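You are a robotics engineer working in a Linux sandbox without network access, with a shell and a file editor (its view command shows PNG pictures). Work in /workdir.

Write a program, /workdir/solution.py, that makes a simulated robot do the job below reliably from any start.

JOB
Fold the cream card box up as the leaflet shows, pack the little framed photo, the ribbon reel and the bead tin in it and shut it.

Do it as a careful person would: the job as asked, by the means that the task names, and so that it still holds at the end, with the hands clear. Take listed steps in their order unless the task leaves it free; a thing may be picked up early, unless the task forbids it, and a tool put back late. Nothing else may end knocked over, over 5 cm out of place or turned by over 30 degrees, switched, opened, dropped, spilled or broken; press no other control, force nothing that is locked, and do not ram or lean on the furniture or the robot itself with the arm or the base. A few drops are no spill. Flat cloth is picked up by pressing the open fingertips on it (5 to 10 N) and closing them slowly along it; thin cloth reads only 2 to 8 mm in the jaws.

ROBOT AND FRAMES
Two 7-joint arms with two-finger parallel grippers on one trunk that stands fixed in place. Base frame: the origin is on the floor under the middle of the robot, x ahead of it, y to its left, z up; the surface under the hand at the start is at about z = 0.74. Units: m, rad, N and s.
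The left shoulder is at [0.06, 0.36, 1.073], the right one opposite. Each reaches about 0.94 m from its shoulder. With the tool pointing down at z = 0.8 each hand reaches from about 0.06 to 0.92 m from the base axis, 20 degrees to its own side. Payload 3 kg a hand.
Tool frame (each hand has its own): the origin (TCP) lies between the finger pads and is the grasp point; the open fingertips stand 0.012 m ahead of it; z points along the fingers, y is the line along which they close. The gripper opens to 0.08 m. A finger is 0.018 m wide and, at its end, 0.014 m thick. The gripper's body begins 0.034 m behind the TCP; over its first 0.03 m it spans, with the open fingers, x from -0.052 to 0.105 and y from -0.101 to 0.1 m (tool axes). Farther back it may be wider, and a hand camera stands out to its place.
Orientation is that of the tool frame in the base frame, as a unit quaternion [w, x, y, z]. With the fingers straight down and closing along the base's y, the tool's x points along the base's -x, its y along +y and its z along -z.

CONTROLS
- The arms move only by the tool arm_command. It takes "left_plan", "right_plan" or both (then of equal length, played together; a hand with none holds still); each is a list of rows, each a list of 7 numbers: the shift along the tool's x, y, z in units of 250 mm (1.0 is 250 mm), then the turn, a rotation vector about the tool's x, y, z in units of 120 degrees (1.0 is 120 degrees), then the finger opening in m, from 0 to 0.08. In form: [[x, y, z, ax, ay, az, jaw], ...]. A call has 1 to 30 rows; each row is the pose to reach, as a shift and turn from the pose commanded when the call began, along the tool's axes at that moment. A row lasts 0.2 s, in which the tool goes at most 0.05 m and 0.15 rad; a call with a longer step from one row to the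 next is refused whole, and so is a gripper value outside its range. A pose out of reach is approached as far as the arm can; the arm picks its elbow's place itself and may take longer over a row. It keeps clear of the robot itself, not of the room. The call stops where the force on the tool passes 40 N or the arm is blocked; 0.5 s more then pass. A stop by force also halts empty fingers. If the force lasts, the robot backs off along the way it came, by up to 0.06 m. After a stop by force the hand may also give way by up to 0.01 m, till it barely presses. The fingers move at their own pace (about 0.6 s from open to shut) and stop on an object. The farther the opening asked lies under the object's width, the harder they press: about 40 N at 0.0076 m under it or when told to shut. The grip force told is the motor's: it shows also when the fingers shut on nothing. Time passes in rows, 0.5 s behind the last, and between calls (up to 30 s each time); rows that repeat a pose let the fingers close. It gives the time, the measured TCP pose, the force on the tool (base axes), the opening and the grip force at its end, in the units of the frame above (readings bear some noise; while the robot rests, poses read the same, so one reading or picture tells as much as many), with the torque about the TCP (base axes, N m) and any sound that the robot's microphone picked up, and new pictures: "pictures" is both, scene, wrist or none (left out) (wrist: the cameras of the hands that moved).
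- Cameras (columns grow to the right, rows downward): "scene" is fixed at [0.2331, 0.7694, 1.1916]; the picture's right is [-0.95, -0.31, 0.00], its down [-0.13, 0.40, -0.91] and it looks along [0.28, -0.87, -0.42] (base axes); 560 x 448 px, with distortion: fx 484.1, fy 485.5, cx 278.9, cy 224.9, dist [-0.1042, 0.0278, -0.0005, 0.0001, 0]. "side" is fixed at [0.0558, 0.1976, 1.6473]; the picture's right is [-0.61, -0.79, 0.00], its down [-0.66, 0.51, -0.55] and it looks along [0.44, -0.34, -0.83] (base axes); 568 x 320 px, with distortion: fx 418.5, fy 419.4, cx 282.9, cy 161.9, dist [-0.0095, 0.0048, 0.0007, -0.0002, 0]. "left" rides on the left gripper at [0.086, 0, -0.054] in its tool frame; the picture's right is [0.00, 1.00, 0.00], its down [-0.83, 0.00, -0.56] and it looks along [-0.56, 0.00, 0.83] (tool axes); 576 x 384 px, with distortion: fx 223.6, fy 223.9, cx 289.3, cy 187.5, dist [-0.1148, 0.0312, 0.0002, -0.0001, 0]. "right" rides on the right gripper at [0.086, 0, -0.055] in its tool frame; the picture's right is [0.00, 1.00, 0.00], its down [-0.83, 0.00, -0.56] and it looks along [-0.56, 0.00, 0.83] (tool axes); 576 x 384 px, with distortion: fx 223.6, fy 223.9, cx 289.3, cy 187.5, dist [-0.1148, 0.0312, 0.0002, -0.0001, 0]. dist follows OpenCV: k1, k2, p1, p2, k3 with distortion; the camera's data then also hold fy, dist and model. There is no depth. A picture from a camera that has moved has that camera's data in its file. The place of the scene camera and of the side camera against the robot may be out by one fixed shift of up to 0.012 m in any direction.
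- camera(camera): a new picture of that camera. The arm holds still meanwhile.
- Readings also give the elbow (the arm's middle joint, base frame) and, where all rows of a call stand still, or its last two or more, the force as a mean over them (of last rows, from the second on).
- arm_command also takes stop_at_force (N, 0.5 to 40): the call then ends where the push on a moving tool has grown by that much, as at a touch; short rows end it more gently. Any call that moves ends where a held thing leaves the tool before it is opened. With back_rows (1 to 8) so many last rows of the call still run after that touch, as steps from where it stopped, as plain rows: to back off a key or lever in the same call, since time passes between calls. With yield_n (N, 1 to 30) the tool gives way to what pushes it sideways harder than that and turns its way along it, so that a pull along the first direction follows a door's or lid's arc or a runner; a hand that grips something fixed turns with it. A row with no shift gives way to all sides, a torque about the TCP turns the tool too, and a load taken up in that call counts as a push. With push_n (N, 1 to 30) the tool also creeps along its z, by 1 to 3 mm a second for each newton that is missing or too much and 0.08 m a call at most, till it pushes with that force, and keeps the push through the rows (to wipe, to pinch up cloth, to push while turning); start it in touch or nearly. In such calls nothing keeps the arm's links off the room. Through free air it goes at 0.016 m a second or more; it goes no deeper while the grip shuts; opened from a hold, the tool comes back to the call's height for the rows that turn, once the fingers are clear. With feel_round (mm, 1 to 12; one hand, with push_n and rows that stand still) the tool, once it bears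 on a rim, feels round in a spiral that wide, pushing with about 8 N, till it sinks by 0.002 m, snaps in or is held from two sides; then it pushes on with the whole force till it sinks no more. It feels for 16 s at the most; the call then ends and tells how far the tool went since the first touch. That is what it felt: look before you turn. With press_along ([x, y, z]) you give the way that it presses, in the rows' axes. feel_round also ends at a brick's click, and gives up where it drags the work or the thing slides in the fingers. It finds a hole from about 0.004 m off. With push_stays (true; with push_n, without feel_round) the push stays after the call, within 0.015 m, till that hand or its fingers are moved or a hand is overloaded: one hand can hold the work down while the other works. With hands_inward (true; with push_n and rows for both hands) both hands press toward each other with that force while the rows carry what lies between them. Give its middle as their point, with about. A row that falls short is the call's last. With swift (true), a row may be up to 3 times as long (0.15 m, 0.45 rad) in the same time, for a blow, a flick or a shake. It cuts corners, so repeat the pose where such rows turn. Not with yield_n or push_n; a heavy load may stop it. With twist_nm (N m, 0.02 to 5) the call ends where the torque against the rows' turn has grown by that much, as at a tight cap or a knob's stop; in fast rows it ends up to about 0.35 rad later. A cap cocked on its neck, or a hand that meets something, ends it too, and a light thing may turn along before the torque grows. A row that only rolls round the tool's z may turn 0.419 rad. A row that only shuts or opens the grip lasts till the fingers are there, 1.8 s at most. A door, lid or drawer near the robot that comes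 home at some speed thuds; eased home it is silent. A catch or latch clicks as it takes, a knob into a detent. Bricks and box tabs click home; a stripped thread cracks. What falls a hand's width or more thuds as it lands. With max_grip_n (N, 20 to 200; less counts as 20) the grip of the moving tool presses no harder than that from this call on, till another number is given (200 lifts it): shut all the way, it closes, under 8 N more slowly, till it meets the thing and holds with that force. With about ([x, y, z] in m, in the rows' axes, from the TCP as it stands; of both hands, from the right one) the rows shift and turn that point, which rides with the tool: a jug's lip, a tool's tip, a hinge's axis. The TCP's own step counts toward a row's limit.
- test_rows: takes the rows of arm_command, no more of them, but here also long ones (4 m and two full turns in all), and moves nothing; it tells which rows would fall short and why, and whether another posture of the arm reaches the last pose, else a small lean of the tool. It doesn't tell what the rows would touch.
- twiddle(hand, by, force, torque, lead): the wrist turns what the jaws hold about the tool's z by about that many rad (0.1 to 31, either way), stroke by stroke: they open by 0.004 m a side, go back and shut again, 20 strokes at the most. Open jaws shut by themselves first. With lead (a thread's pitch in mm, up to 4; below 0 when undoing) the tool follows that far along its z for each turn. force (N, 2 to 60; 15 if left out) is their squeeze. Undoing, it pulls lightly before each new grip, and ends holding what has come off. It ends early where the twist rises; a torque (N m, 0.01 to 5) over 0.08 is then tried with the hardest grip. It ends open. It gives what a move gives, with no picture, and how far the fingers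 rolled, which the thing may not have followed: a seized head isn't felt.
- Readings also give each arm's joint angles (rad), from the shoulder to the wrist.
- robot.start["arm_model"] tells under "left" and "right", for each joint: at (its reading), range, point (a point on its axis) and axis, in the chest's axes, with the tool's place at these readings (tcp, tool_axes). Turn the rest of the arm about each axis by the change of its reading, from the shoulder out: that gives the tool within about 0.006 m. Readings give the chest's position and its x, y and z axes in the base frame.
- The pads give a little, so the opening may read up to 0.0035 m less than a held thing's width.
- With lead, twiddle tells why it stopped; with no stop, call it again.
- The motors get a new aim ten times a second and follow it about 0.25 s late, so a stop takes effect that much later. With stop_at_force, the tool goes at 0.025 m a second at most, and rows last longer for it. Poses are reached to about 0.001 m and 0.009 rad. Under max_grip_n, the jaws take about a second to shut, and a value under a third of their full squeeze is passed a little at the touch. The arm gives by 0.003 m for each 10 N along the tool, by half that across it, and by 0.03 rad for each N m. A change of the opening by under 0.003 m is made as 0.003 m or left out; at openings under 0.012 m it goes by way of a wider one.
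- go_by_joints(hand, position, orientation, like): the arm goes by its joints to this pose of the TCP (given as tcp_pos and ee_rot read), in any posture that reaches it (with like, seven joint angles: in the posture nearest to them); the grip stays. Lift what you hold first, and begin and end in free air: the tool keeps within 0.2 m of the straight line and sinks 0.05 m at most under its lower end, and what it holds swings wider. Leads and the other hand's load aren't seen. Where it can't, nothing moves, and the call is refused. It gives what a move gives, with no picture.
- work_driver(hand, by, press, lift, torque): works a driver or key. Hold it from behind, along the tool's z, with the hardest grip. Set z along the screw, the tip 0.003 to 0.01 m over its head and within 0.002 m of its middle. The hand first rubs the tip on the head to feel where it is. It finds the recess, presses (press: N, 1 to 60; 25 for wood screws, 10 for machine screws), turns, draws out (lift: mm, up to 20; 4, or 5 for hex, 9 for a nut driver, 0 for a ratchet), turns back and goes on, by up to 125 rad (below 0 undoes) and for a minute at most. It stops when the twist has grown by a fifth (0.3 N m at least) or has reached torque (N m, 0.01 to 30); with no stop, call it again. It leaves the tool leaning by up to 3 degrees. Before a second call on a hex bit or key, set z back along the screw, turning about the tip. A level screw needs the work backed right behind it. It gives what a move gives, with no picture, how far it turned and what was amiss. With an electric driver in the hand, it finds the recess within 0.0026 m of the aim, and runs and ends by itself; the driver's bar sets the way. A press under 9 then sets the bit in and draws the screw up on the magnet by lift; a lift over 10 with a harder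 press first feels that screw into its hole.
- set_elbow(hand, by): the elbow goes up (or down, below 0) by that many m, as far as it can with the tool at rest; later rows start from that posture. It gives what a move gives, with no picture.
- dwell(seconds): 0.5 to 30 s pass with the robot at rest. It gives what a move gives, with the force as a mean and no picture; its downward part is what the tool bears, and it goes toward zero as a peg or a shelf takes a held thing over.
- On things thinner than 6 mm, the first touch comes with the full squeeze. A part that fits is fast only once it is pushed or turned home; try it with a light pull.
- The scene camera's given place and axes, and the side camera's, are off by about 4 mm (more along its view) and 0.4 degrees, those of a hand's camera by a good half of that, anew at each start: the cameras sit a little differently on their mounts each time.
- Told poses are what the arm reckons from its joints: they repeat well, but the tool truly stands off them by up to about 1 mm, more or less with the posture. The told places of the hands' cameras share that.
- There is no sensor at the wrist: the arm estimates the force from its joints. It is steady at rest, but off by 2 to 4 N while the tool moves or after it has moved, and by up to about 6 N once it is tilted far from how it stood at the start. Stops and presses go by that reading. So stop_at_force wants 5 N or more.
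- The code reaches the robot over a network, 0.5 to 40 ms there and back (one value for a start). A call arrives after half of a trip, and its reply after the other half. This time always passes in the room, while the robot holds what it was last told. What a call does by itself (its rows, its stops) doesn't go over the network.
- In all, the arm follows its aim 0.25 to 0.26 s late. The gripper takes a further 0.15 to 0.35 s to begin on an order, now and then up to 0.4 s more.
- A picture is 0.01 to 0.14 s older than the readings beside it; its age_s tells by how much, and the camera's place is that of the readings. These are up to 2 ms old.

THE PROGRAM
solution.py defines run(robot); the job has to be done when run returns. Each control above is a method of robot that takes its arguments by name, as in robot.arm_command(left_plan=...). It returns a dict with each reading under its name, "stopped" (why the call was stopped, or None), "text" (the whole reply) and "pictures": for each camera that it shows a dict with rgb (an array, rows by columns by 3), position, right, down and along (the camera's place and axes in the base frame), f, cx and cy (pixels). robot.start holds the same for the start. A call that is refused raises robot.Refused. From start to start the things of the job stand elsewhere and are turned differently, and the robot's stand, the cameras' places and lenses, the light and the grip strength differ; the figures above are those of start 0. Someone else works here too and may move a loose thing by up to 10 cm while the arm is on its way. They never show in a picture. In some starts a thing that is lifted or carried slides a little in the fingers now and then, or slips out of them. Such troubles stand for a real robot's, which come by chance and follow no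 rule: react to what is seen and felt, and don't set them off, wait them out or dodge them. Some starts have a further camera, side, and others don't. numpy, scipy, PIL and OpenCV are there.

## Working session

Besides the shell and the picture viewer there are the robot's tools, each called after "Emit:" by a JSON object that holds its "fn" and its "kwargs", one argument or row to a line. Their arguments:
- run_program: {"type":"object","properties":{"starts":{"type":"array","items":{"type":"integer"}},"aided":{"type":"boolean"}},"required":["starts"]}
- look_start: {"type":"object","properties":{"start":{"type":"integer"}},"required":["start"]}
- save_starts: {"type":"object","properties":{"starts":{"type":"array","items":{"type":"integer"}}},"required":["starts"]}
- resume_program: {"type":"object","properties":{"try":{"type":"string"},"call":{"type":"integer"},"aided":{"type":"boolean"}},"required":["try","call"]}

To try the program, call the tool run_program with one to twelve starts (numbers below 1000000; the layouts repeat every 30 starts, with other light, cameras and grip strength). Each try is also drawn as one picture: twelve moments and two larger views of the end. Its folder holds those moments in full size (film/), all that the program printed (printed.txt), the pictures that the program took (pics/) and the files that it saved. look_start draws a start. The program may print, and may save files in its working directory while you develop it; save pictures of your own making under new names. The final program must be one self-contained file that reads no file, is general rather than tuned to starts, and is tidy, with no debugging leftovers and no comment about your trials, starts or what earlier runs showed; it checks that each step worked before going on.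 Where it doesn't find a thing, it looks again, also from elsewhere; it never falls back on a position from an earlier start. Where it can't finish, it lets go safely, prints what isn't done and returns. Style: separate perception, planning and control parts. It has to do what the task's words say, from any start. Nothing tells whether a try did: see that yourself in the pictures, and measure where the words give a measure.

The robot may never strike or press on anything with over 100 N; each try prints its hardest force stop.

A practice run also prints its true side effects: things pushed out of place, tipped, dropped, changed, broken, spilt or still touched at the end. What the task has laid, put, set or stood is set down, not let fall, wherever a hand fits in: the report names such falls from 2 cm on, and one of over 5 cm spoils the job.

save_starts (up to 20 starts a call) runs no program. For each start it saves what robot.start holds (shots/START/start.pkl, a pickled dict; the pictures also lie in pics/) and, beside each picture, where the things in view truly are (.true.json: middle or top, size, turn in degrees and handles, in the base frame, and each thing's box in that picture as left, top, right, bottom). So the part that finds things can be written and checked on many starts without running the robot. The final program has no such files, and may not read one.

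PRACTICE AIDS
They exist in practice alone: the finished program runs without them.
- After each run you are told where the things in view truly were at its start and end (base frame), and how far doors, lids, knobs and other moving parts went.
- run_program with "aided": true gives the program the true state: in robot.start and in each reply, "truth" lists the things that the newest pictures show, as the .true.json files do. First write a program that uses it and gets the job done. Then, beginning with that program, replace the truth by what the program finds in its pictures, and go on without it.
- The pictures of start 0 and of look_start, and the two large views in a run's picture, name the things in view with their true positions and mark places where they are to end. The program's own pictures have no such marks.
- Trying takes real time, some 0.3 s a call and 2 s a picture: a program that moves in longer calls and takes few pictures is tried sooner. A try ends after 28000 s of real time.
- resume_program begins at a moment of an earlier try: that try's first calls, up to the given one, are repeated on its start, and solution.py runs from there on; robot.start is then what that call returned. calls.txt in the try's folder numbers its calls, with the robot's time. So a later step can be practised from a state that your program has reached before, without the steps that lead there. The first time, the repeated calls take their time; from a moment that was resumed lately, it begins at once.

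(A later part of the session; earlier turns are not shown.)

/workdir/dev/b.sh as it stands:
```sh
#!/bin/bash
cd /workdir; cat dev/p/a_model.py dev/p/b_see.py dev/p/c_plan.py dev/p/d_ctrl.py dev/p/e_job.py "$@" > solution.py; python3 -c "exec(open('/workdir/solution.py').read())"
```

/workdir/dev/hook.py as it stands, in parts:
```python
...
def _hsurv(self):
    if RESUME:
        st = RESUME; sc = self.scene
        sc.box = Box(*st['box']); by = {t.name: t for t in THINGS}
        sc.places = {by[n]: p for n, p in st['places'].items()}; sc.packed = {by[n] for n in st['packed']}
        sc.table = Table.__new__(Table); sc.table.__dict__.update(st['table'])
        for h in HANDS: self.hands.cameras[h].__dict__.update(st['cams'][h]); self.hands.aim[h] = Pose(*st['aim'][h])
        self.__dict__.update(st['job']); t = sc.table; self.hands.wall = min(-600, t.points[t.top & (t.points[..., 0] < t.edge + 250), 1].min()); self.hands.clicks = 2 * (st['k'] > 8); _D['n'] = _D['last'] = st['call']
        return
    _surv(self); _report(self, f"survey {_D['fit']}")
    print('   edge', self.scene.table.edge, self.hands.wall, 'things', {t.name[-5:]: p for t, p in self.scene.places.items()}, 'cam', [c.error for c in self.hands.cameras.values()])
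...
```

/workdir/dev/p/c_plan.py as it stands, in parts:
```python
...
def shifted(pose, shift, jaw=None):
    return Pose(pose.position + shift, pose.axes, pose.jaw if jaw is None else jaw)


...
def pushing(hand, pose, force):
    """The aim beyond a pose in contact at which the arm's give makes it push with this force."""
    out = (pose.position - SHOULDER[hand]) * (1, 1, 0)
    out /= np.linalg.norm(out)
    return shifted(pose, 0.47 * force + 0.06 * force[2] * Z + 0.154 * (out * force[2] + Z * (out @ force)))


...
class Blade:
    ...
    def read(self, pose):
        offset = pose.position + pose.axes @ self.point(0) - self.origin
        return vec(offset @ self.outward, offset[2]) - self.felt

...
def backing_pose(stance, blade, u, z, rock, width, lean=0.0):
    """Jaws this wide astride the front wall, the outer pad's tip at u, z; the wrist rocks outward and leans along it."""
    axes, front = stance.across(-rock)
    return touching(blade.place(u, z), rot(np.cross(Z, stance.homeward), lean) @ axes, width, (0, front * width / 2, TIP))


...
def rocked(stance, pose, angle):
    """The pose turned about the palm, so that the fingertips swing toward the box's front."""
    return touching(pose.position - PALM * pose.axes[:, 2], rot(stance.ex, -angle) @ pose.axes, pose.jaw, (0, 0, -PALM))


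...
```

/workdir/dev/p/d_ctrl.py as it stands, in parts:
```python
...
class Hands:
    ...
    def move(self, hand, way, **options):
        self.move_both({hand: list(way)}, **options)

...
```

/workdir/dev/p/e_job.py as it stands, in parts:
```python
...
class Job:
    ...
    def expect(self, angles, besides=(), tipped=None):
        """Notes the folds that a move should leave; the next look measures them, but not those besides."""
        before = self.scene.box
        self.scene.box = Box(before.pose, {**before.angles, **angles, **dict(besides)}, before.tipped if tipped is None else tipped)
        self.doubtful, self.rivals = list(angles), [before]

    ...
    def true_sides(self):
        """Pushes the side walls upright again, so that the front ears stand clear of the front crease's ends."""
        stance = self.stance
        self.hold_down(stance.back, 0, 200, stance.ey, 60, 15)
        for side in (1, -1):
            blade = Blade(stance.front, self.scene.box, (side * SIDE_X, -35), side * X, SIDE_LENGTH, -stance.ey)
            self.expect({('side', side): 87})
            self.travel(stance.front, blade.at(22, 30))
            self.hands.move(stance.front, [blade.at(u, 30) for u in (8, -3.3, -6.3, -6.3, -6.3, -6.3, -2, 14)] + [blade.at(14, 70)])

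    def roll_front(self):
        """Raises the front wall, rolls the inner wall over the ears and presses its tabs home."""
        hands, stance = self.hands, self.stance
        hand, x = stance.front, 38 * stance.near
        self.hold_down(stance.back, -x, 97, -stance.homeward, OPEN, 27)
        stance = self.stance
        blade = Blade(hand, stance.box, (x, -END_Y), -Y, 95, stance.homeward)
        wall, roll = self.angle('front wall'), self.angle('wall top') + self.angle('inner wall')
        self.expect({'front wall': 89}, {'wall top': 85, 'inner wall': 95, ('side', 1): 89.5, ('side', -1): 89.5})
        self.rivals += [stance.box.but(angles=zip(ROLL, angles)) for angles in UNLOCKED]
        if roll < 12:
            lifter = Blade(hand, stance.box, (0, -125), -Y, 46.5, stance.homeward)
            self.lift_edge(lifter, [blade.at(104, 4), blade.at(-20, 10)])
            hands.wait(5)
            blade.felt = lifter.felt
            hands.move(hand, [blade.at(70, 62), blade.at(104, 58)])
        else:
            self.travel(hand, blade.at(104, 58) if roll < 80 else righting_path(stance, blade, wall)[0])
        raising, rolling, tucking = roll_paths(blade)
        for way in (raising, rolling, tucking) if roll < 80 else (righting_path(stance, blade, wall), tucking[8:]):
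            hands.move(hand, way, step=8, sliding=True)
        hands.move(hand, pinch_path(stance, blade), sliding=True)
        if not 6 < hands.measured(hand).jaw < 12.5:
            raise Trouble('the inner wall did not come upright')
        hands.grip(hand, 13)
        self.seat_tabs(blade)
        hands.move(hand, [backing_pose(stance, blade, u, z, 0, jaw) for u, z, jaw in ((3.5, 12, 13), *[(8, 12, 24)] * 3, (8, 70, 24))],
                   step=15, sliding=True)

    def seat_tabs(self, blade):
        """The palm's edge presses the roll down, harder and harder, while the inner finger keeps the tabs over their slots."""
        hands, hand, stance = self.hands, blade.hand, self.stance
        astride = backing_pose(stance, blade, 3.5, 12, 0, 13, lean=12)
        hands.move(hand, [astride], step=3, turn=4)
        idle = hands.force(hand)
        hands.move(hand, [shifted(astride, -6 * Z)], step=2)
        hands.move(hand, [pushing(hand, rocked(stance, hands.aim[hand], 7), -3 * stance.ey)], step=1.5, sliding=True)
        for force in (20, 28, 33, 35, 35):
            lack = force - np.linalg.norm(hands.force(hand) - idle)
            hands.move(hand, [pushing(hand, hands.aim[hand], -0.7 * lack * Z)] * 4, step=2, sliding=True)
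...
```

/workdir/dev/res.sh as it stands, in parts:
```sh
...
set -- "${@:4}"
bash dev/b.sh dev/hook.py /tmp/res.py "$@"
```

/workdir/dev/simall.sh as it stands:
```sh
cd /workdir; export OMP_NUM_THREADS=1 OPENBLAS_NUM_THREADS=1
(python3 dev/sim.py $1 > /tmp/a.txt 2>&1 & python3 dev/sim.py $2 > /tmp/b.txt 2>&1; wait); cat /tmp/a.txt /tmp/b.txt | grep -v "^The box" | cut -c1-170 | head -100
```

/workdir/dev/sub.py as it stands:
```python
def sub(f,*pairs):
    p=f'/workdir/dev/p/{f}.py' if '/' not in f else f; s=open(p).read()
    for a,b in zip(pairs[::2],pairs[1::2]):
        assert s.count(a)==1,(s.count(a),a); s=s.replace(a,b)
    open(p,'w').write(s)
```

```bash
cd /workdir && python3 - <<'E'
exec(open('dev/sub.py').read())
sub('e_job', """        self.seat_tabs(blade)
        hands.move(hand, [backing_pose(stance, blade, u, z, 0, jaw) for u, z, jaw in ((3.5, 12, 13), *[(8, 12, 24)] * 3, (8, 70, 24))],
                   step=15, sliding=True)

    def seat_tabs(self, blade):
        \"\"\"The palm's edge presses the roll down, harder and harder, while the inner finger keeps the tabs over their slots.\"\"\"
        hands, hand, stance = self.hands, blade.hand, self.stance
        astride = backing_pose(stance, blade, 3.5, 12, 0, 13, lean=12)
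        hands.move(hand, [astride], step=3, turn=4)
        idle = hands.force(hand)
        hands.move(hand, [shifted(astride, -6 * Z)], step=2)
        hands.move(hand, [pushing(hand, rocked(stance, hands.aim[hand], 7), -3 * stance.ey)], step=1.5, sliding=True)
        for force in (20, 28, 33, 35, 35):
""", """        if hands.clicks < 2:
            self.press_roll(blade, 13, (20, 28, 33, 35, 35), steering=True)
        if hands.clicks:
            self.press_roll(blade, 22, (22, 29, 32, 32))
        hands.move(hand, [backing_pose(stance, blade, 8, z, 0, 24) for z in (12, 12, 12, 70)], step=15, sliding=True)

    def press_roll(self, blade, jaw, forces, steering=False):
        \"\"\"The palm's edge presses the roll down, harder and harder; steering, the inner finger keeps the tabs over their slots.\"\"\"
        hands, hand, stance = self.hands, blade.hand, self.stance
        astride = backing_pose(stance, blade, jaw / 2 - 3, 12, 0, jaw, lean=12)
        hands.move(hand, [astride] * 3, step=3, turn=4, sliding=True)
        idle = hands.force(hand)
        hands.move(hand, [shifted(astride, -6 * Z)], step=2)
        if steering:
            hands.move(hand, [pushing(hand, rocked(stance, hands.aim[hand], 7), -3 * stance.ey)], step=1.5, sliding=True)
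        for force in forces:
""")
sub('e_job', """            self.expect({('side', side): 87})
""", """            self.expect({('side', side): 87}, {('front ear', 1): 92, ('front ear', -1): 92})
""")
sub('dev/hook.py', "self.hands.wall = min(-600,", "self.hands.wall = min(-615,")
E
sh dev/b.sh; (sh dev/simall.sh e o) 2>&1 | tail -70
```

```text
0 [522. -86.   4.] -> hoto  tin edge 100.0 -728.0 t 778
   fold the flap: RATE(0.68, 'left', 'attempt/inspect/watch')
2 [609.  -1. 153.] -> (558, 0) edge 428.0 -776.0 t 754
4 [609.  98. 167.] ->  tin (562, 60) edge 432.0 -680.0 t 776
6 [536. -16. 176.] -> hoto (522, 0) edge 332.0 -784.0 t 776
8 [542. 102. 169.] -> hoto  tin edge 100.0 -676.0 t 776
10 [599.  47. 193.] -> (510, 60) edge 380.0 -728.0 t 755
12 [608.  67. 202.] ->  tin (558, 60) edge 428.0 -676.0 t 776
14 [722.  91. 143.] -> reel  tin (594, 20) edge 484.0 -680.0 t 801
16 [614.  28. 200.] -> (562, 40) edge 432.0 -724.0 t 753
18 [517.  69. 201.] ->  tin (468, 40) (468, 100) edge 328.0 -680.0 t 802
   fold the near wing: RATE(0.77, 'right', 'attempt/inspect/watch')
   fold the flap: RATE(0.63, 'right', 'attempt/inspect/watch')
20 [516.  87. 176.] ->  tin  tin (462, 20) (482, 80) edge 332.0 -680.0 t 825
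   roll and lock the front wall: LIM(0.09, 'left', 7, 'attempt/roll_front/press_roll')
   fold the near wing: RATE(0.77, 'right', 'attempt/fold_wing/fold_over/lift_edge')
22 [618. -19. 218.] -> reel (562, 20) edge 432.0 -776.0 t 779
24 [643.  37. 154.] -> reel (558, 60) edge 428.0 -728.0 t 775
26 [716.  87. 188.] -> (580, 60) edge 480.0 -676.0 t 755
28 [567.  -0. 187.] -> hoto reel (492, 60) edge 332.0 -776.0 t 802
1 [675.  89. 173.] ->  tin (596, 20) edge 476.0 -676.0 t 776
3 [627. 126. 175.] ->  tin (558, 60) edge 428.0 -628.0 t 776
5 [511. -13. 183.] ->  tin edge 332.0 -776.0 t 753
7 [496.  50. 191.] -> hoto reel edge 100.0 -720.0 t 775
   roll and lock the front wall: LIM(0.0, 'left', 7, 'attempt/roll_front/press_roll')
9 [620.  25. 179.] ->  tin edge 100.0 -240.0 t 751
   survey (-361, 'survey/overlook/fly')
   fold the near side: WALL(-350, 'attempt/make_room/set_aside/put')
   fold the far side: WALL(-331, 'attempt/inspect/watch')
   fold the near back ear: WALL(-350, 'attempt/fold_ear')
   fold the far back ear: WALL(-331, 'attempt/inspect/watch')
   fold the near front ear: WALL(-331, 'attempt/inspect/watch')
   fold the far front ear: WALL(-331, 'attempt/inspect/watch')
   true the sides: WALL(-331, 'attempt/inspect/watch')
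   roll and lock the front wall: WALL(-331, 'attempt/inspect/watch')
   fold the back wall: WALL(-350, 'attempt/inspect/watch')
   fold the near wing: GAP(0, 'attempt/fold_wing/fold_over', 13, 7) WALL(-338, 'attempt/inspect/watch/fly')
   fold the far wing: WALL(-336, 'attempt/inspect/watch')
   fold the flap: WALL(-345, 'attempt/fold_flap/fold_over/lift_edge')
   set the tray down: WALL(-336, 'attempt/set_tray_down/take_handle/fly')
   pack the little framed photo: WALL(-332, 'attempt/inspect/watch')
   pack the ribbon reel: WALL(-332, 'attempt/inspect/watch')
   pack the bead tin: WALL(-338, 'attempt/pack/pick/feel')
   shut the lid: WALL(-332, 'attempt/shut/fly')
11 [473.  35. 190.] -> (410, 60)  tin (410, -20) hoto (490, 60) edge 280.0 -724.0 t 854
   roll and lock the front wall: LIM(-0.02, 'left', 7, 'attempt/roll_front/press_roll')
   fold the near wing: RATE(0.69, 'right', 'attempt/inspect/watch')
13 [673.  27.   8.] ->  tin (586, -40) edge 476.0 -628.0 t 780
   survey (23, 'survey/overlook/fly')
15 [602. -86.   2.] -> reel (558, -60) edge 428.0 -724.0 t 779
17 [509.  38. 190.] ->  tin (450, -20) hoto reel (450, 120) edge 220.0 -728.0 t 855
   roll and lock the front wall: LIM(0.06, 'left', 7, 'attempt/roll_front/press_roll')
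19 [ 619. -138.  334.] -> reel (560, -60) edge 430.0 -784.0 t 780
21 [633. 129. 192.] ->  tin (562, 60) edge 432.0 -628.0 t 775
23 [580.  71. 181.] ->  tin (474, 40) (464, 100) edge 384.0 -680.0 t 804
   fold the flap: RATE(0.63, 'right', 'attempt/inspect/watch')
25 [712.  17. 192.] -> reel (590, 40) edge 480.0 -728.0 t 777
27 [ 470. -179.  342.] -> hoto reel (506, -100) edge 316.0 -800.0 t 804
29 [565. -58. 182.] -> hoto reel (510, 60) edge 380.0 -800.0 t 803
```

```bash
cd /workdir && sh dev/b.sh dev/hook.py
```

```text
(no output)
```

Emit:
{"fn": "run_program", "kwargs": {
  "starts": [79,82,83,85,86,87,88,94,95,99,101,107],
  "aided": true
}}

```text
start 79: the program ran to its end; ended at 928 s after 447 calls; force stops 0; side effects: none; picture: runs/099_start79/film.png
truly, at the start (base frame, m): cream card box middle [0.62, -0.137, 0.741], turned -26.0 degrees; little framed photo middle [0.702, 0.27, 0.748], turned -70.0 degrees; cream card box inside top [0.62, -0.136, 0.743], turned -26.0 degrees; ribbon reel middle [0.604, 0.203, 0.749], turned -104.0 degrees; bead tin middle [0.617, -0.391, 0.749], turned -75.0 degrees; cream card box wall top middle [0.565, -0.25, 0.741], turned to -0.0 degrees (shut 90.0, open 0.0); cream card box front wall middle [0.577, -0.227, 0.741], turned to -0.0 degrees (shut 90.0, open 0.0); cream card box inner wall middle [0.554, -0.273, 0.741], turned to 0.0 degrees (shut 90.0, open 0.0); cream card box left lid wing middle [0.615, 0.082, 0.741], turned to 0.0 degrees (shut 90.0, open 0.0); cream card box left front ear middle [0.477, -0.182, 0.741], turned to -0.0 degrees (shut 90.0, open 0.0); cream card box right front ear middle [0.674, -0.276, 0.741], turned to -0.0 degrees (shut 90.0, open 0.0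); cream card box lid flap middle [0.742, 0.118, 0.741], turned to 0.0 degrees (shut 90.0, open 0.0); cream card box left side middle [0.521, -0.09, 0.741], turned to 0.0 degrees (shut 90.0, open 0.0); cream card box right side middle [0.718, -0.185, 0.741], turned to 0.0 degrees (shut 90.0, open 0.0); cream card box lid middle [0.703, 0.037, 0.741], turned to 0.0 degrees (shut 90.0, open 0.0); cream card box left back ear middle [0.564, -0.001, 0.741], turned to 0.0 degrees (shut 90.0, open 0.0)
truly, at the end (base frame, m): cream card box middle [0.555, -0.084, 0.741], turned 0.0 degrees; little framed photo middle [0.522, -0.1, 0.751], turned 179.0 degrees; cream card box inside top [0.555, -0.082, 0.743], turned 0.0 degrees; ribbon reel middle [0.579, -0.045, 0.752], turned -134.0 degrees; bead tin middle [0.591, -0.108, 0.752], turned -90.0 degrees; cream card box wall top middle [0.555, -0.157, 0.787], turned to 88.9 degrees (shut 90.0, open 0.0); cream card box front wall middle [0.555, -0.161, 0.764], turned to 89.3 degrees (shut 90.0, open 0.0); cream card box inner wall middle [0.555, -0.153, 0.764], turned to 90.2 degrees (shut 90.0, open 0.0); cream card box lid flap middle [0.555, -0.149, 0.763], turned to 84.9 degrees (shut 90.0, open 0.0); cream card box right front ear middle [0.613, -0.157, 0.764], turned to 89.6 degrees (shut 90.0, open 0.0); cream card box left front ear middle [0.497, -0.157, 0.764], turned to 89.6 degrees (shut 90.0, open 0.0); cream card box back wall middle [0.555, -0.006, 0.764], turned to 87.3 degrees (shut 90.0, open 0.0); cream card box right back ear middle [0.616, -0.01, 0.764], turned to 89.4 degrees (shut 90.0, open 0.0); cream card box left back ear middle [0.494, -0.01, 0.764], turned to 89.4 degrees (shut 90.0, open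 0.0); cream card box lid middle [0.555, -0.077, 0.784], turned to 94.7 degrees (shut 90.0, open 0.0); cream card box right lid wing middle [0.636, -0.079, 0.767], turned to 92.9 degrees (shut 90.0, open 0.0)
truly, parts that move: cream card box wall top turns from 90 (shut) to 0 (open) degrees: -0 at the start, -0.4 to 97.7 on the way, 88.9 at the end; cream card box front wall turns from 90 (shut) to 0 (open) degrees: -0 at the start, -0.1 to 90.7 on the way, 89.3 at the end; cream card box inner wall turns from 90 (shut) to 0 (open) degrees: 0 at the start, 0 to 99.6 on the way, 90.2 at the end; cream card box left lid wing turns from 90 (shut) to 0 (open) degrees: 0 at the start, 0 to 157.1 on the way, 92.8 at the end; cream card box left front ear turns from 90 (shut) to 0 (open) degrees: -0 at the start, -26.8 to 155.4 on the way, 89.6 at the end; cream card box right front ear turns from 90 (shut) to 0 (open) degrees: -0 at the start, -25.3 to 157.5 on the way, 89.6 at the end; cream card box lid flap turns from 90 (shut) to 0 (open) degrees: 0 at the start, 0 to 100.4 on the way, 84.9 at the end; cream card box left side turns from 90 (shut) to 0 (open) degrees: 0 at the start, 0 to 145.6 on the way, 89.6 at the end
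The box is folded, packed and shut.

start 82: the program ran to its end; ended at 909 s after 449 calls; force stops 1, the hardest at 40 N; side effects: none; picture: runs/099_start82/film.png
truly, at the start (base frame, m): cream card box middle [0.618, -0.02, 0.741], turned -141.0 degrees; little framed photo middle [0.707, 0.216, 0.748], turned -107.0 degrees; cream card box inside top [0.619, -0.021, 0.743], turned -141.0 degrees; ribbon reel middle [0.588, 0.208, 0.749], turned -70.0 degrees; bead tin middle [0.602, -0.366, 0.749], turned -85.0 degrees; cream card box right lid wing middle [0.663, -0.235, 0.741], turned to 0.0 degrees (shut 90.0, open 0.0); cream card box right back ear middle [0.594, -0.165, 0.741], turned to 0.0 degrees (shut 90.0, open 0.0); cream card box inner wall middle [0.525, 0.098, 0.741], turned to 0.0 degrees (shut 90.0, open 0.0); cream card box wall top middle [0.54, 0.078, 0.741], turned to -0.0 degrees (shut 90.0, open 0.0); cream card box lid middle [0.739, -0.171, 0.741], turned to 0.0 degrees (shut 90.0, open 0.0); cream card box right side middle [0.533, -0.088, 0.741], turned to 0.0 degrees (shut 90.0, open 0.0); cream card box front wall middle [0.556, 0.058, 0.741], turned to -0.0 degrees (shut 90.0, open 0.0); cream card box back wall middle [0.68, -0.097, 0.741], turned to -0.0 degrees (shut 90.0, open 0.0); cream card box lid flap middle [0.794, -0.241, 0.741], turned to 0.0 degrees (shut 90.0, open 0.0); cream card box left front ear middle [0.64, 0.128, 0.741], turned to -0.0 degrees (shut 90.0, open 0.0); cream card box right front ear middle [0.47, -0.008, 0.741], turned to -0.0 degrees (shut 90.0, open 0.0)
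truly, at the end (base frame, m): cream card box middle [0.549, 0.02, 0.741], turned -178.0 degrees; little framed photo middle [0.579, 0.036, 0.751], turned -178.0 degrees; cream card box inside top [0.549, 0.018, 0.743], turned -178.0 degrees; ribbon reel middle [0.525, -0.019, 0.752], turned -93.0 degrees; bead tin middle [0.512, 0.044, 0.752], turned -87.0 degrees; cream card box wall top middle [0.546, 0.093, 0.787], turned to 88.8 degrees (shut 90.0, open 0.0); cream card box front wall middle [0.546, 0.097, 0.764], turned to 89.3 degrees (shut 90.0, open 0.0); cream card box inner wall middle [0.546, 0.09, 0.764], turned to 90.3 degrees (shut 90.0, open 0.0); cream card box lid flap middle [0.547, 0.085, 0.764], turned to 85.1 degrees (shut 90.0, open 0.0); cream card box left front ear middle [0.604, 0.095, 0.764], turned to 89.6 degrees (shut 90.0, open 0.0); cream card box right front ear middle [0.488, 0.091, 0.764], turned to 89.6 degrees (shut 90.0, open 0.0); cream card box back wall middle [0.552, -0.058, 0.764], turned to 87.3 degrees (shut 90.0, open 0.0); cream card box left back ear middle [0.613, -0.051, 0.764], turned to 89.4 degrees (shut 90.0, open 0.0); cream card box right back ear middle [0.49, -0.056, 0.764], turned to 89.4 degrees (shut 90.0, open 0.0); cream card box lid middle [0.549, 0.013, 0.784], turned to 94.5 degrees (shut 90.0, open 0.0); cream card box left lid wing middle [0.63, 0.018, 0.767], turned to 93.0 degrees (shut 90.0, open 0.0)
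truly, parts that move: cream card box right lid wing turns from 90 (shut) to 0 (open) degrees: 0 at the start, 0 to 157.7 on the way, 93 at the end; cream card box right back ear turns from 90 (shut) to 0 (open) degrees: 0 at the start, -27.9 to 154.2 on the way, 89.4 at the end; cream card box inner wall turns from 90 (shut) to 0 (open) degrees: 0 at the start, 0 to 99.7 on the way, 90.3 at the end; cream card box wall top turns from 90 (shut) to 0 (open) degrees: -0 at the start, -0.4 to 98.2 on the way, 88.8 at the end; cream card box lid turns from 90 (shut) to 0 (open) degrees: 0 at the start, -0.7 to 94.5 on the way, 94.5 at the end; cream card box right side turns from 90 (shut) to 0 (open) degrees: 0 at the start, 0 to 146.2 on the way, 89.5 at the end; cream card box front wall turns from 90 (shut) to 0 (open) degrees: -0 at the start, -0.1 to 90.7 on the way, 89.3 at the end; cream card box back wall turns from 90 (shut) to 0 (open) degrees: -0 at the start, -0 to 90.6 on the way, 87.3 at the end
The box is folded, packed and shut.

start 83: the program ran to its end; ended at 1080 s after 543 calls; force stops 0; side effects: none; picture: runs/099_start83/film.png
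truly, at the start (base frame, m): cream card box middle [0.581, 0.072, 0.741], turned -179.0 degrees; little framed photo middle [0.641, 0.312, 0.748], turned -57.0 degrees; cream card box inside top [0.581, 0.07, 0.743], turned -179.0 degrees; ribbon reel middle [0.498, 0.357, 0.749], turned -94.0 degrees; bead tin middle [0.555, -0.293, 0.749], turned -89.0 degrees; cream card box right front ear middle [0.469, 0.171, 0.741], turned to -0.0 degrees (shut 90.0, open 0.0); cream card box inner wall middle [0.577, 0.222, 0.741], turned to 0.0 degrees (shut 90.0, open 0.0); gift box leaflet middle [0.813, -0.07, 0.873], turned -97.0 degrees; cream card box wall top middle [0.578, 0.197, 0.741], turned to -0.0 degrees (shut 90.0, open 0.0); cream card box front wall middle [0.578, 0.171, 0.741], turned to -0.0 degrees (shut 90.0, open 0.0); cream card box lid flap middle [0.587, -0.211, 0.741], turned to 0.0 degrees (shut 90.0, open 0.0); cream card box left lid wing middle [0.684, -0.122, 0.741], turned to 0.0 degrees (shut 90.0, open 0.0); cream card box lid middle [0.585, -0.122, 0.741], turned to 0.0 degrees (shut 90.0, open 0.0); cream card box right side middle [0.472, 0.069, 0.741], turned to 0.0 degrees (shut 90.0, open 0.0); cream card box left back ear middle [0.692, -0.025, 0.741], turned to 0.0 degrees (shut 90.0, open 0.0); cream card box back wall middle [0.583, -0.028, 0.741], turned to -0.0 degrees (shut 90.0, open 0.0)
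truly, at the end (base frame, m): cream card box middle [0.464, 0.106, 0.741], turned 180.0 degrees; little framed photo middle [0.497, 0.123, 0.751], turned 0.0 degrees; cream card box inside top [0.464, 0.105, 0.743], turned 180.0 degrees; ribbon reel middle [0.44, 0.07, 0.752], turned -131.0 degrees; bead tin middle [0.428, 0.133, 0.752], turned -90.0 degrees; cream card box wall top middle [0.464, 0.18, 0.787], turned to 82.5 degrees (shut 90.0, open 0.0); cream card box front wall middle [0.464, 0.183, 0.764], turned to 89.4 degrees (shut 90.0, open 0.0); cream card box inner wall middle [0.464, 0.176, 0.765], turned to 96.5 degrees (shut 90.0, open 0.0); cream card box lid flap middle [0.464, 0.172, 0.765], turned to 85.5 degrees (shut 90.0, open 0.0); cream card box left front ear middle [0.522, 0.18, 0.764], turned to 89.6 degrees (shut 90.0, open 0.0); cream card box right front ear middle [0.406, 0.18, 0.764], turned to 89.6 degrees (shut 90.0, open 0.0); cream card box back wall middle [0.464, 0.029, 0.764], turned to 87.3 degrees (shut 90.0, open 0.0); cream card box right back ear middle [0.402, 0.033, 0.764], turned to 89.6 degrees (shut 90.0, open 0.0); cream card box left back ear middle [0.525, 0.033, 0.764], turned to 89.5 degrees (shut 90.0, open 0.0); cream card box lid middle [0.464, 0.099, 0.785], turned to 94.1 degrees (shut 90.0, open 0.0); cream card box left lid wing middle [0.545, 0.102, 0.768], turned to 93.5 degrees (shut 90.0, open 0.0)
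truly, parts that move: cream card box right front ear turns from 90 (shut) to 0 (open) degrees: -0 at the start, -27.4 to 153.6 on the way, 89.6 at the end; cream card box inner wall turns from 90 (shut) to 0 (open) degrees: 0 at the start, 0 to 129.4 on the way, 96.5 at the end; cream card box wall top turns from 90 (shut) to 0 (open) degrees: -0 at the start, -0.3 to 90.1 on the way, 82.5 at the end; cream card box front wall turns from 90 (shut) to 0 (open) degrees: -0 at the start, -0.1 to 90.7 on the way, 89.4 at the end; cream card box lid flap turns from 90 (shut) to 0 (open) degrees: 0 at the start, -0.1 to 101.9 on the way, 85.5 at the end; cream card box left lid wing turns from 90 (shut) to 0 (open) degrees: 0 at the start, 0 to 158.4 on the way, 93.5 at the end; cream card box lid turns from 90 (shut) to 0 (open) degrees: 0 at the start, -0.6 to 94.1 on the way, 94.1 at the end; cream card box right side turns from 90 (shut) to 0 (open) degrees: 0 at the start, 0 to 145.9 on the way, 89.4 at the end
Trying to pack the ribbon reel: stopped in row 5 (left hand): the held thing left the tool; the commanded pose is now the measured one.
Trying to pack the ribbon reel: stopped in row 7 (left hand): the held thing left the tool; the commanded pose is now the measured one.
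The box is folded, packed and shut.

start 85: the program ran to its end; ended at 1022 s after 496 calls; force stops 1, the hardest at 40 N; side effects: none; picture: runs/099_start85/film.png
truly, at the start (base frame, m): cream card box middle [0.712, 0.019, 0.741], turned -167.0 degrees; little framed photo middle [0.789, 0.295, 0.748], turned -106.0 degrees; cream card box inside top [0.712, 0.017, 0.743], turned -167.0 degrees; ribbon reel middle [0.661, 0.241, 0.749], turned -60.0 degrees; bead tin middle [0.693, -0.351, 0.749], turned -86.0 degrees; cream card box inner wall middle [0.679, 0.166, 0.741], turned to 0.0 degrees (shut 90.0, open 0.0); cream card box wall top middle [0.685, 0.141, 0.741], turned to -0.0 degrees (shut 90.0, open 0.0); cream card box right front ear middle [0.583, 0.095, 0.741], turned to -0.0 degrees (shut 90.0, open 0.0); cream card box right lid wing middle [0.658, -0.194, 0.741], turned to 0.0 degrees (shut 90.0, open 0.0); cream card box front wall middle [0.69, 0.116, 0.741], turned to -0.0 degrees (shut 90.0, open 0.0); cream card box right back ear middle [0.627, -0.101, 0.741], turned to 0.0 degrees (shut 90.0, open 0.0); cream card box lid middle [0.754, -0.169, 0.741], turned to 0.0 degrees (shut 90.0, open 0.0); cream card box lid flap middle [0.774, -0.257, 0.741], turned to 0.0 degrees (shut 90.0, open 0.0); cream card box left front ear middle [0.796, 0.142, 0.741], turned to -0.0 degrees (shut 90.0, open 0.0); cream card box back wall middle [0.734, -0.078, 0.741], turned to -0.0 degrees (shut 90.0, open 0.0); cream card box right side middle [0.606, -0.005, 0.741], turned to 0.0 degrees (shut 90.0, open 0.0)
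truly, at the end (base frame, m): cream card box middle [0.565, -0.013, 0.741], turned -179.0 degrees; little framed photo middle [0.595, 0.004, 0.751], turned -179.0 degrees; cream card box inside top [0.565, -0.015, 0.743], turned -179.0 degrees; ribbon reel middle [0.542, -0.05, 0.752], turned -87.0 degrees; bead tin middle [0.528, 0.013, 0.752], turned -89.0 degrees; cream card box wall top middle [0.564, 0.06, 0.787], turned to 88.0 degrees (shut 90.0, open 0.0); cream card box front wall middle [0.564, 0.064, 0.764], turned to 89.3 degrees (shut 90.0, open 0.0); cream card box inner wall middle [0.564, 0.057, 0.765], turned to 91.1 degrees (shut 90.0, open 0.0); cream card box lid flap middle [0.564, 0.052, 0.766], turned to 85.8 degrees (shut 90.0, open 0.0); cream card box right front ear middle [0.506, 0.059, 0.764], turned to 89.6 degrees (shut 90.0, open 0.0); cream card box left front ear middle [0.622, 0.061, 0.764], turned to 89.6 degrees (shut 90.0, open 0.0); cream card box back wall middle [0.567, -0.091, 0.764], turned to 87.3 degrees (shut 90.0, open 0.0); cream card box right back ear middle [0.505, -0.088, 0.764], turned to 89.4 degrees (shut 90.0, open 0.0); cream card box left back ear middle [0.628, -0.086, 0.764], turned to 89.4 degrees (shut 90.0, open 0.0); cream card box lid middle [0.565, -0.02, 0.785], turned to 93.7 degrees (shut 90.0, open 0.0); cream card box right lid wing middle [0.484, -0.019, 0.768], turned to 93.0 degrees (shut 90.0, open 0.0)
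truly, parts that move: cream card box inner wall turns from 90 (shut) to 0 (open) degrees: 0 at the start, 0 to 108 on the way, 91.1 at the end; cream card box wall top turns from 90 (shut) to 0 (open) degrees: -0 at the start, -0.4 to 97.7 on the way, 88 at the end; cream card box right front ear turns from 90 (shut) to 0 (open) degrees: -0 at the start, -27.7 to 157.9 on the way, 89.6 at the end; cream card box right lid wing turns from 90 (shut) to 0 (open) degrees: 0 at the start, 0 to 157.3 on the way, 93 at the end; cream card box front wall turns from 90 (shut) to 0 (open) degrees: -0 at the start, -0.1 to 90.7 on the way, 89.3 at the end; cream card box right back ear turns from 90 (shut) to 0 (open) degrees: 0 at the start, -27.6 to 156 on the way, 89.4 at the end; cream card box lid turns from 90 (shut) to 0 (open) degrees: 0 at the start, -0.6 to 93.7 on the way, 93.7 at the end; cream card box lid flap turns from 90 (shut) to 0 (open) degrees: 0 at the start, -0.1 to 99.9 on the way, 85.8 at the end
Trying to roll and lock the front wall: stopped in row 27 (left hand): the force on the tool passed its limit at 40 N (the readings are from after the stop); the commande
The box is folded, packed and shut.

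start 86: the program ran to its end; ended at 971 s after 475 calls; force stops 0; side effects: none; picture: runs/099_start86/film.png
truly, at the start (base frame, m): cream card box middle [0.716, 0.087, 0.741], turned -172.0 degrees; little framed photo middle [0.741, 0.344, 0.748], turned -96.0 degrees; cream card box inside top [0.716, 0.085, 0.743], turned -172.0 degrees; ribbon reel middle [0.625, 0.359, 0.749], turned -87.0 degrees; bead tin middle [0.704, -0.29, 0.749], turned -76.0 degrees; cream card box right lid wing middle [0.644, -0.121, 0.741], turned to 0.0 degrees (shut 90.0, open 0.0); cream card box right back ear middle [0.621, -0.026, 0.741], turned to 0.0 degrees (shut 90.0, open 0.0); cream card box lid middle [0.742, -0.105, 0.741], turned to 0.0 degrees (shut 90.0, open 0.0); cream card box back wall middle [0.729, -0.012, 0.741], turned to -0.0 degrees (shut 90.0, open 0.0); cream card box lid flap middle [0.754, -0.194, 0.741], turned to 0.0 degrees (shut 90.0, open 0.0); cream card box right side middle [0.608, 0.072, 0.741], turned to 0.0 degrees (shut 90.0, open 0.0); cream card box inner wall middle [0.696, 0.236, 0.741], turned to 0.0 degrees (shut 90.0, open 0.0); cream card box left lid wing middle [0.841, -0.094, 0.741], turned to 0.0 degrees (shut 90.0, open 0.0); cream card box right front ear middle [0.594, 0.173, 0.741], turned to -0.0 degrees (shut 90.0, open 0.0); cream card box wall top middle [0.699, 0.211, 0.741], turned to -0.0 degrees (shut 90.0, open 0.0); cream card box left back ear middle [0.837, 0.003, 0.741], turned to 0.0 degrees (shut 90.0, open 0.0)
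truly, at the end (base frame, m): cream card box middle [0.563, 0.073, 0.741], turned 179.0 degrees; little framed photo middle [0.596, 0.089, 0.751], turned 178.0 degrees; cream card box inside top [0.562, 0.071, 0.743], turned 179.0 degrees; ribbon reel middle [0.537, 0.038, 0.752], turned -120.0 degrees; bead tin middle [0.527, 0.101, 0.752], turned -90.0 degrees; cream card box wall top middle [0.563, 0.147, 0.787], turned to 84.6 degrees (shut 90.0, open 0.0); cream card box front wall middle [0.563, 0.15, 0.764], turned to 89.4 degrees (shut 90.0, open 0.0); cream card box inner wall middle [0.563, 0.143, 0.765], turned to 94.4 degrees (shut 90.0, open 0.0); cream card box lid flap middle [0.563, 0.138, 0.764], turned to 85.1 degrees (shut 90.0, open 0.0); cream card box left front ear middle [0.621, 0.146, 0.764], turned to 89.6 degrees (shut 90.0, open 0.0); cream card box right front ear middle [0.505, 0.147, 0.764], turned to 89.6 degrees (shut 90.0, open 0.0); cream card box back wall middle [0.562, -0.005, 0.764], turned to 87.3 degrees (shut 90.0, open 0.0); cream card box left back ear middle [0.623, -0.001, 0.764], turned to 89.5 degrees (shut 90.0, open 0.0); cream card box right back ear middle [0.501, 0.0, 0.764], turned to 89.6 degrees (shut 90.0, open 0.0); cream card box lid middle [0.562, 0.066, 0.784], turned to 94.5 degrees (shut 90.0, open 0.0); cream card box left lid wing middle [0.644, 0.068, 0.767], turned to 93.0 degrees (shut 90.0, open 0.0)
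truly, parts that move: cream card box right lid wing turns from 90 (shut) to 0 (open) degrees: 0 at the start, -0.1 to 156.8 on the way, 92.7 at the end; cream card box right back ear turns from 90 (shut) to 0 (open) degrees: 0 at the start, -26.3 to 157.9 on the way, 89.6 at the end; cream card box lid turns from 90 (shut) to 0 (open) degrees: 0 at the start, -0.7 to 94.5 on the way, 94.5 at the end; cream card box back wall turns from 90 (shut) to 0 (open) degrees: -0 at the start, -0.3 to 90.6 on the way, 87.3 at the end; cream card box lid flap turns from 90 (shut) to 0 (open) degrees: 0 at the start, 0 to 100.6 on the way, 85.1 at the end; cream card box right side turns from 90 (shut) to 0 (open) degrees: 0 at the start, 0 to 145.5 on the way, 89.5 at the end; cream card box inner wall turns from 90 (shut) to 0 (open) degrees: 0 at the start, 0 to 124.3 on the way, 94.4 at the end; cream card box left lid wing turns from 90 (shut) to 0 (open) degrees: 0 at the start, 0 to 157.3 on the way, 93 at the end
The box is folded, packed and shut.

start 87: the program ran to its end; ended at 971 s after 484 calls; force stops 0; side effects: none; picture: runs/099_start87/film.png
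truly, at the start (base frame, m): cream card box middle [0.471, -0.179, 0.741], turned -18.0 degrees; little framed photo middle [0.597, 0.177, 0.748], turned -64.0 degrees; cream card box inside top [0.472, -0.177, 0.743], turned -18.0 degrees; ribbon reel middle [0.48, 0.178, 0.749], turned -83.0 degrees; bead tin middle [0.553, -0.449, 0.749], turned -67.0 degrees; cream card box inner wall middle [0.424, -0.322, 0.741], turned to 0.0 degrees (shut 90.0, open 0.0); cream card box wall top middle [0.432, -0.298, 0.741], turned to -0.0 degrees (shut 90.0, open 0.0); cream card box right front ear middle [0.543, -0.31, 0.741], turned to -0.0 degrees (shut 90.0, open 0.0); cream card box front wall middle [0.44, -0.273, 0.741], turned to -0.0 degrees (shut 90.0, open 0.0); cream card box lid flap middle [0.56, 0.089, 0.741], turned to 0.0 degrees (shut 90.0, open 0.0); cream card box right side middle [0.575, -0.213, 0.741], turned to 0.0 degrees (shut 90.0, open 0.0); cream card box lid middle [0.532, 0.004, 0.741], turned to 0.0 degrees (shut 90.0, open 0.0); cream card box left front ear middle [0.336, -0.242, 0.741], turned to -0.0 degrees (shut 90.0, open 0.0); cream card box left lid wing middle [0.439, 0.038, 0.741], turned to 0.0 degrees (shut 90.0, open 0.0); cream card box right lid wing middle [0.627, -0.024, 0.741], turned to 0.0 degrees (shut 90.0, open 0.0); cream card box left side middle [0.368, -0.145, 0.741], turned to 0.0 degrees (shut 90.0, open 0.0)
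truly, at the end (base frame, m): cream card box middle [0.49, -0.059, 0.741], turned 2.0 degrees; little framed photo middle [0.457, -0.076, 0.751], turned 2.0 degrees; cream card box inside top [0.49, -0.058, 0.743], turned 2.0 degrees; ribbon reel middle [0.512, -0.023, 0.752], turned -112.0 degrees; bead tin middle [0.527, -0.082, 0.752], turned -87.0 degrees; cream card box wall top middle [0.493, -0.133, 0.787], turned to 88.8 degrees (shut 90.0, open 0.0); cream card box front wall middle [0.493, -0.136, 0.764], turned to 89.3 degrees (shut 90.0, open 0.0); cream card box inner wall middle [0.493, -0.129, 0.765], turned to 90.3 degrees (shut 90.0, open 0.0); cream card box lid flap middle [0.493, -0.124, 0.764], turned to 85.3 degrees (shut 90.0, open 0.0); cream card box left front ear middle [0.435, -0.135, 0.764], turned to 89.6 degrees (shut 90.0, open 0.0); cream card box right front ear middle [0.551, -0.13, 0.764], turned to 89.6 degrees (shut 90.0, open 0.0); cream card box back wall middle [0.487, 0.018, 0.764], turned to 87.3 degrees (shut 90.0, open 0.0); cream card box right back ear middle [0.548, 0.017, 0.764], turned to 89.4 degrees (shut 90.0, open 0.0); cream card box left back ear middle [0.426, 0.011, 0.764], turned to 89.4 degrees (shut 90.0, open 0.0); cream card box lid middle [0.49, -0.052, 0.784], turned to 94.3 degrees (shut 90.0, open 0.0); cream card box left lid wing middle [0.409, -0.058, 0.767], turned to 92.4 degrees (shut 90.0, open 0.0)
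truly, parts that move: cream card box inner wall turns from 90 (shut) to 0 (open) degrees: 0 at the start, 0 to 102 on the way, 90.3 at the end; cream card box wall top turns from 90 (shut) to 0 (open) degrees: -0 at the start, -0.3 to 97.5 on the way, 88.8 at the end; cream card box right front ear turns from 90 (shut) to 0 (open) degrees: -0 at the start, -27.9 to 157 on the way, 89.6 at the end; cream card box front wall turns from 90 (shut) to 0 (open) degrees: -0 at the start, -0.1 to 90.7 on the way, 89.3 at the end; cream card box lid flap turns from 90 (shut) to 0 (open) degrees: 0 at the start, 0 to 100.1 on the way, 85.3 at the end; cream card box right side turns from 90 (shut) to 0 (open) degrees: 0 at the start, 0 to 146.3 on the way, 89.4 at the end; cream card box lid turns from 90 (shut) to 0 (open) degrees: 0 at the start, -0.6 to 94.3 on the way, 94.3 at the end; cream card box left front ear turns from 90 (shut) to 0 (open) degrees: -0 at the start, -26.8 to 155.7 on the way, 89.6 at the end
Trying to pack the little framed photo: the fingers missed the little framed photo.
The box is folded, packed and shut.

start 88: the program ran to its end; ended at 987 s after 492 calls; force stops 1, the hardest at 40 N; side effects: none; picture: runs/099_start88/film.png
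truly, at the start (base frame, m): cream card box middle [0.567, 0.0, 0.741], turned -173.0 degrees; little framed photo middle [0.612, 0.252, 0.748], turned -79.0 degrees; cream card box inside top [0.568, -0.002, 0.743], turned -173.0 degrees; ribbon reel middle [0.483, 0.223, 0.749], turned -105.0 degrees; bead tin middle [0.511, -0.395, 0.749], turned -103.0 degrees; cream card box right lid wing middle [0.494, -0.207, 0.741], turned to 0.0 degrees (shut 90.0, open 0.0); cream card box lid middle [0.591, -0.192, 0.741], turned to 0.0 degrees (shut 90.0, open 0.0); cream card box right back ear middle [0.472, -0.112, 0.741], turned to 0.0 degrees (shut 90.0, open 0.0); cream card box back wall middle [0.58, -0.099, 0.741], turned to -0.0 degrees (shut 90.0, open 0.0); cream card box lid flap middle [0.603, -0.281, 0.741], turned to 0.0 degrees (shut 90.0, open 0.0); cream card box inner wall middle [0.549, 0.149, 0.741], turned to 0.0 degrees (shut 90.0, open 0.0); cream card box left lid wing middle [0.69, -0.182, 0.741], turned to 0.0 degrees (shut 90.0, open 0.0); cream card box right side middle [0.459, -0.014, 0.741], turned to 0.0 degrees (shut 90.0, open 0.0); cream card box wall top middle [0.552, 0.124, 0.741], turned to -0.0 degrees (shut 90.0, open 0.0); cream card box left back ear middle [0.688, -0.084, 0.741], turned to 0.0 degrees (shut 90.0, open 0.0); cream card box front wall middle [0.555, 0.098, 0.741], turned to -0.0 degrees (shut 90.0, open 0.0)
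truly, at the end (base frame, m): cream card box middle [0.493, 0.064, 0.741], turned 179.0 degrees; little framed photo middle [0.523, 0.079, 0.751], turned 178.0 degrees; cream card box inside top [0.493, 0.062, 0.743], turned 179.0 degrees; ribbon reel middle [0.468, 0.029, 0.752], turned -138.0 degrees; bead tin middle [0.456, 0.091, 0.752], turned -92.0 degrees; cream card box wall top middle [0.495, 0.137, 0.787], turned to 82.7 degrees (shut 90.0, open 0.0); cream card box front wall middle [0.495, 0.14, 0.764], turned to 89.4 degrees (shut 90.0, open 0.0); cream card box inner wall middle [0.495, 0.133, 0.765], turned to 96.3 degrees (shut 90.0, open 0.0); cream card box lid flap middle [0.495, 0.129, 0.765], turned to 85.7 degrees (shut 90.0, open 0.0); cream card box left front ear middle [0.553, 0.135, 0.764], turned to 89.6 degrees (shut 90.0, open 0.0); cream card box right front ear middle [0.437, 0.138, 0.764], turned to 89.6 degrees (shut 90.0, open 0.0); cream card box back wall middle [0.491, -0.014, 0.764], turned to 87.3 degrees (shut 90.0, open 0.0); cream card box left back ear middle [0.552, -0.011, 0.764], turned to 89.5 degrees (shut 90.0, open 0.0); cream card box right back ear middle [0.43, -0.008, 0.764], turned to 89.5 degrees (shut 90.0, open 0.0); cream card box lid middle [0.493, 0.056, 0.785], turned to 93.9 degrees (shut 90.0, open 0.0); cream card box left lid wing middle [0.574, 0.057, 0.768], turned to 92.9 degrees (shut 90.0, open 0.0)
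truly, parts that move: cream card box right lid wing turns from 90 (shut) to 0 (open) degrees: 0 at the start, 0 to 158.7 on the way, 93.8 at the end; cream card box lid turns from 90 (shut) to 0 (open) degrees: 0 at the start, -0.7 to 93.9 on the way, 93.9 at the end; cream card box right back ear turns from 90 (shut) to 0 (open) degrees: 0 at the start, -27.9 to 159.6 on the way, 89.5 at the end; cream card box back wall turns from 90 (shut) to 0 (open) degrees: -0 at the start, -0.1 to 90.7 on the way, 87.3 at the end; cream card box lid flap turns from 90 (shut) to 0 (open) degrees: 0 at the start, 0 to 100.5 on the way, 85.7 at the end; cream card box inner wall turns from 90 (shut) to 0 (open) degrees: 0 at the start, 0 to 128.1 on the way, 96.3 at the end; cream card box left lid wing turns from 90 (shut) to 0 (open) degrees: 0 at the start, 0 to 157 on the way, 92.9 at the end; cream card box right side turns from 90 (shut) to 0 (open) degrees: 0 at the start, 0 to 146.4 on the way, 89.4 at the end
The box is folded, packed and shut.

start 94: the program ran to its end; ended at 955 s after 472 calls; force stops 0; side effects: none; picture: runs/099_start94/film.png
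truly, at the start (base frame, m): cream card box middle [0.609, 0.097, 0.741], turned 167.0 degrees; little framed photo middle [0.737, 0.325, 0.748], turned -92.0 degrees; cream card box inside top [0.608, 0.095, 0.743], turned 167.0 degrees; ribbon reel middle [0.577, 0.332, 0.749], turned -89.0 degrees; bead tin middle [0.612, -0.283, 0.749], turned -105.0 degrees; cream card box left lid wing middle [0.661, -0.116, 0.741], turned to 0.0 degrees (shut 90.0, open 0.0); cream card box lid middle [0.565, -0.091, 0.741], turned to 0.0 degrees (shut 90.0, open 0.0); cream card box lid flap middle [0.544, -0.178, 0.741], turned to 0.0 degrees (shut 90.0, open 0.0); cream card box left back ear middle [0.692, -0.024, 0.741], turned to 0.0 degrees (shut 90.0, open 0.0); cream card box back wall middle [0.586, 0.0, 0.741], turned to -0.0 degrees (shut 90.0, open 0.0); cream card box right front ear middle [0.526, 0.221, 0.741], turned to -0.0 degrees (shut 90.0, open 0.0); cream card box right lid wing middle [0.468, -0.071, 0.741], turned to 0.0 degrees (shut 90.0, open 0.0); cream card box left side middle [0.715, 0.072, 0.741], turned to 0.0 degrees (shut 90.0, open 0.0); cream card box right back ear middle [0.48, 0.026, 0.741], turned to 0.0 degrees (shut 90.0, open 0.0); cream card box inner wall middle [0.643, 0.244, 0.741], turned to 0.0 degrees (shut 90.0, open 0.0); cream card box right side middle [0.503, 0.122, 0.741], turned to 0.0 degrees (shut 90.0, open 0.0)
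truly, at the end (base frame, m): cream card box middle [0.549, 0.063, 0.741], turned -178.0 degrees; little framed photo middle [0.578, 0.079, 0.751], turned -178.0 degrees; cream card box inside top [0.549, 0.062, 0.743], turned -178.0 degrees; ribbon reel middle [0.526, 0.024, 0.752], turned -114.0 degrees; bead tin middle [0.511, 0.089, 0.752], turned -87.0 degrees; cream card box wall top middle [0.546, 0.137, 0.787], turned to 88.7 degrees (shut 90.0, open 0.0); cream card box front wall middle [0.546, 0.14, 0.764], turned to 89.3 degrees (shut 90.0, open 0.0); cream card box inner wall middle [0.546, 0.133, 0.765], turned to 90.4 degrees (shut 90.0, open 0.0); cream card box lid flap middle [0.547, 0.128, 0.764], turned to 85.1 degrees (shut 90.0, open 0.0); cream card box right front ear middle [0.488, 0.134, 0.764], turned to 89.6 degrees (shut 90.0, open 0.0); cream card box left front ear middle [0.604, 0.139, 0.764], turned to 89.6 degrees (shut 90.0, open 0.0); cream card box back wall middle [0.552, -0.014, 0.764], turned to 87.3 degrees (shut 90.0, open 0.0); cream card box right back ear middle [0.491, -0.012, 0.764], turned to 89.4 degrees (shut 90.0, open 0.0); cream card box left back ear middle [0.613, -0.008, 0.764], turned to 89.4 degrees (shut 90.0, open 0.0); cream card box lid middle [0.549, 0.056, 0.784], turned to 94.5 degrees (shut 90.0, open 0.0); cream card box left lid wing middle [0.63, 0.062, 0.767], turned to 92.8 degrees (shut 90.0, open 0.0)
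truly, parts that move: cream card box left lid wing turns from 90 (shut) to 0 (open) degrees: 0 at the start, 0 to 157.2 on the way, 92.8 at the end; cream card box lid turns from 90 (shut) to 0 (open) degrees: 0 at the start, -0.7 to 94.5 on the way, 94.5 at the end; cream card box lid flap turns from 90 (shut) to 0 (open) degrees: 0 at the start, 0 to 101.8 on the way, 85.1 at the end; cream card box left back ear turns from 90 (shut) to 0 (open) degrees: 0 at the start, -27.5 to 155.3 on the way, 89.4 at the end; cream card box back wall turns from 90 (shut) to 0 (open) degrees: -0 at the start, -0 to 90.6 on the way, 87.3 at the end; cream card box right front ear turns from 90 (shut) to 0 (open) degrees: -0 at the start, -27.9 to 158.8 on the way, 89.6 at the end; cream card box right lid wing turns from 90 (shut) to 0 (open) degrees: 0 at the start, 0 to 157.7 on the way, 93.1 at the end; cream card box left side turns from 90 (shut) to 0 (open) degrees: 0 at the start, 0 to 145.9 on the way, 89.5 at the end
The box is folded, packed and shut.

start 95: the program ran to its end; ended at 883 s after 438 calls; force stops 0; side effects: none; picture: runs/099_start95/film.png
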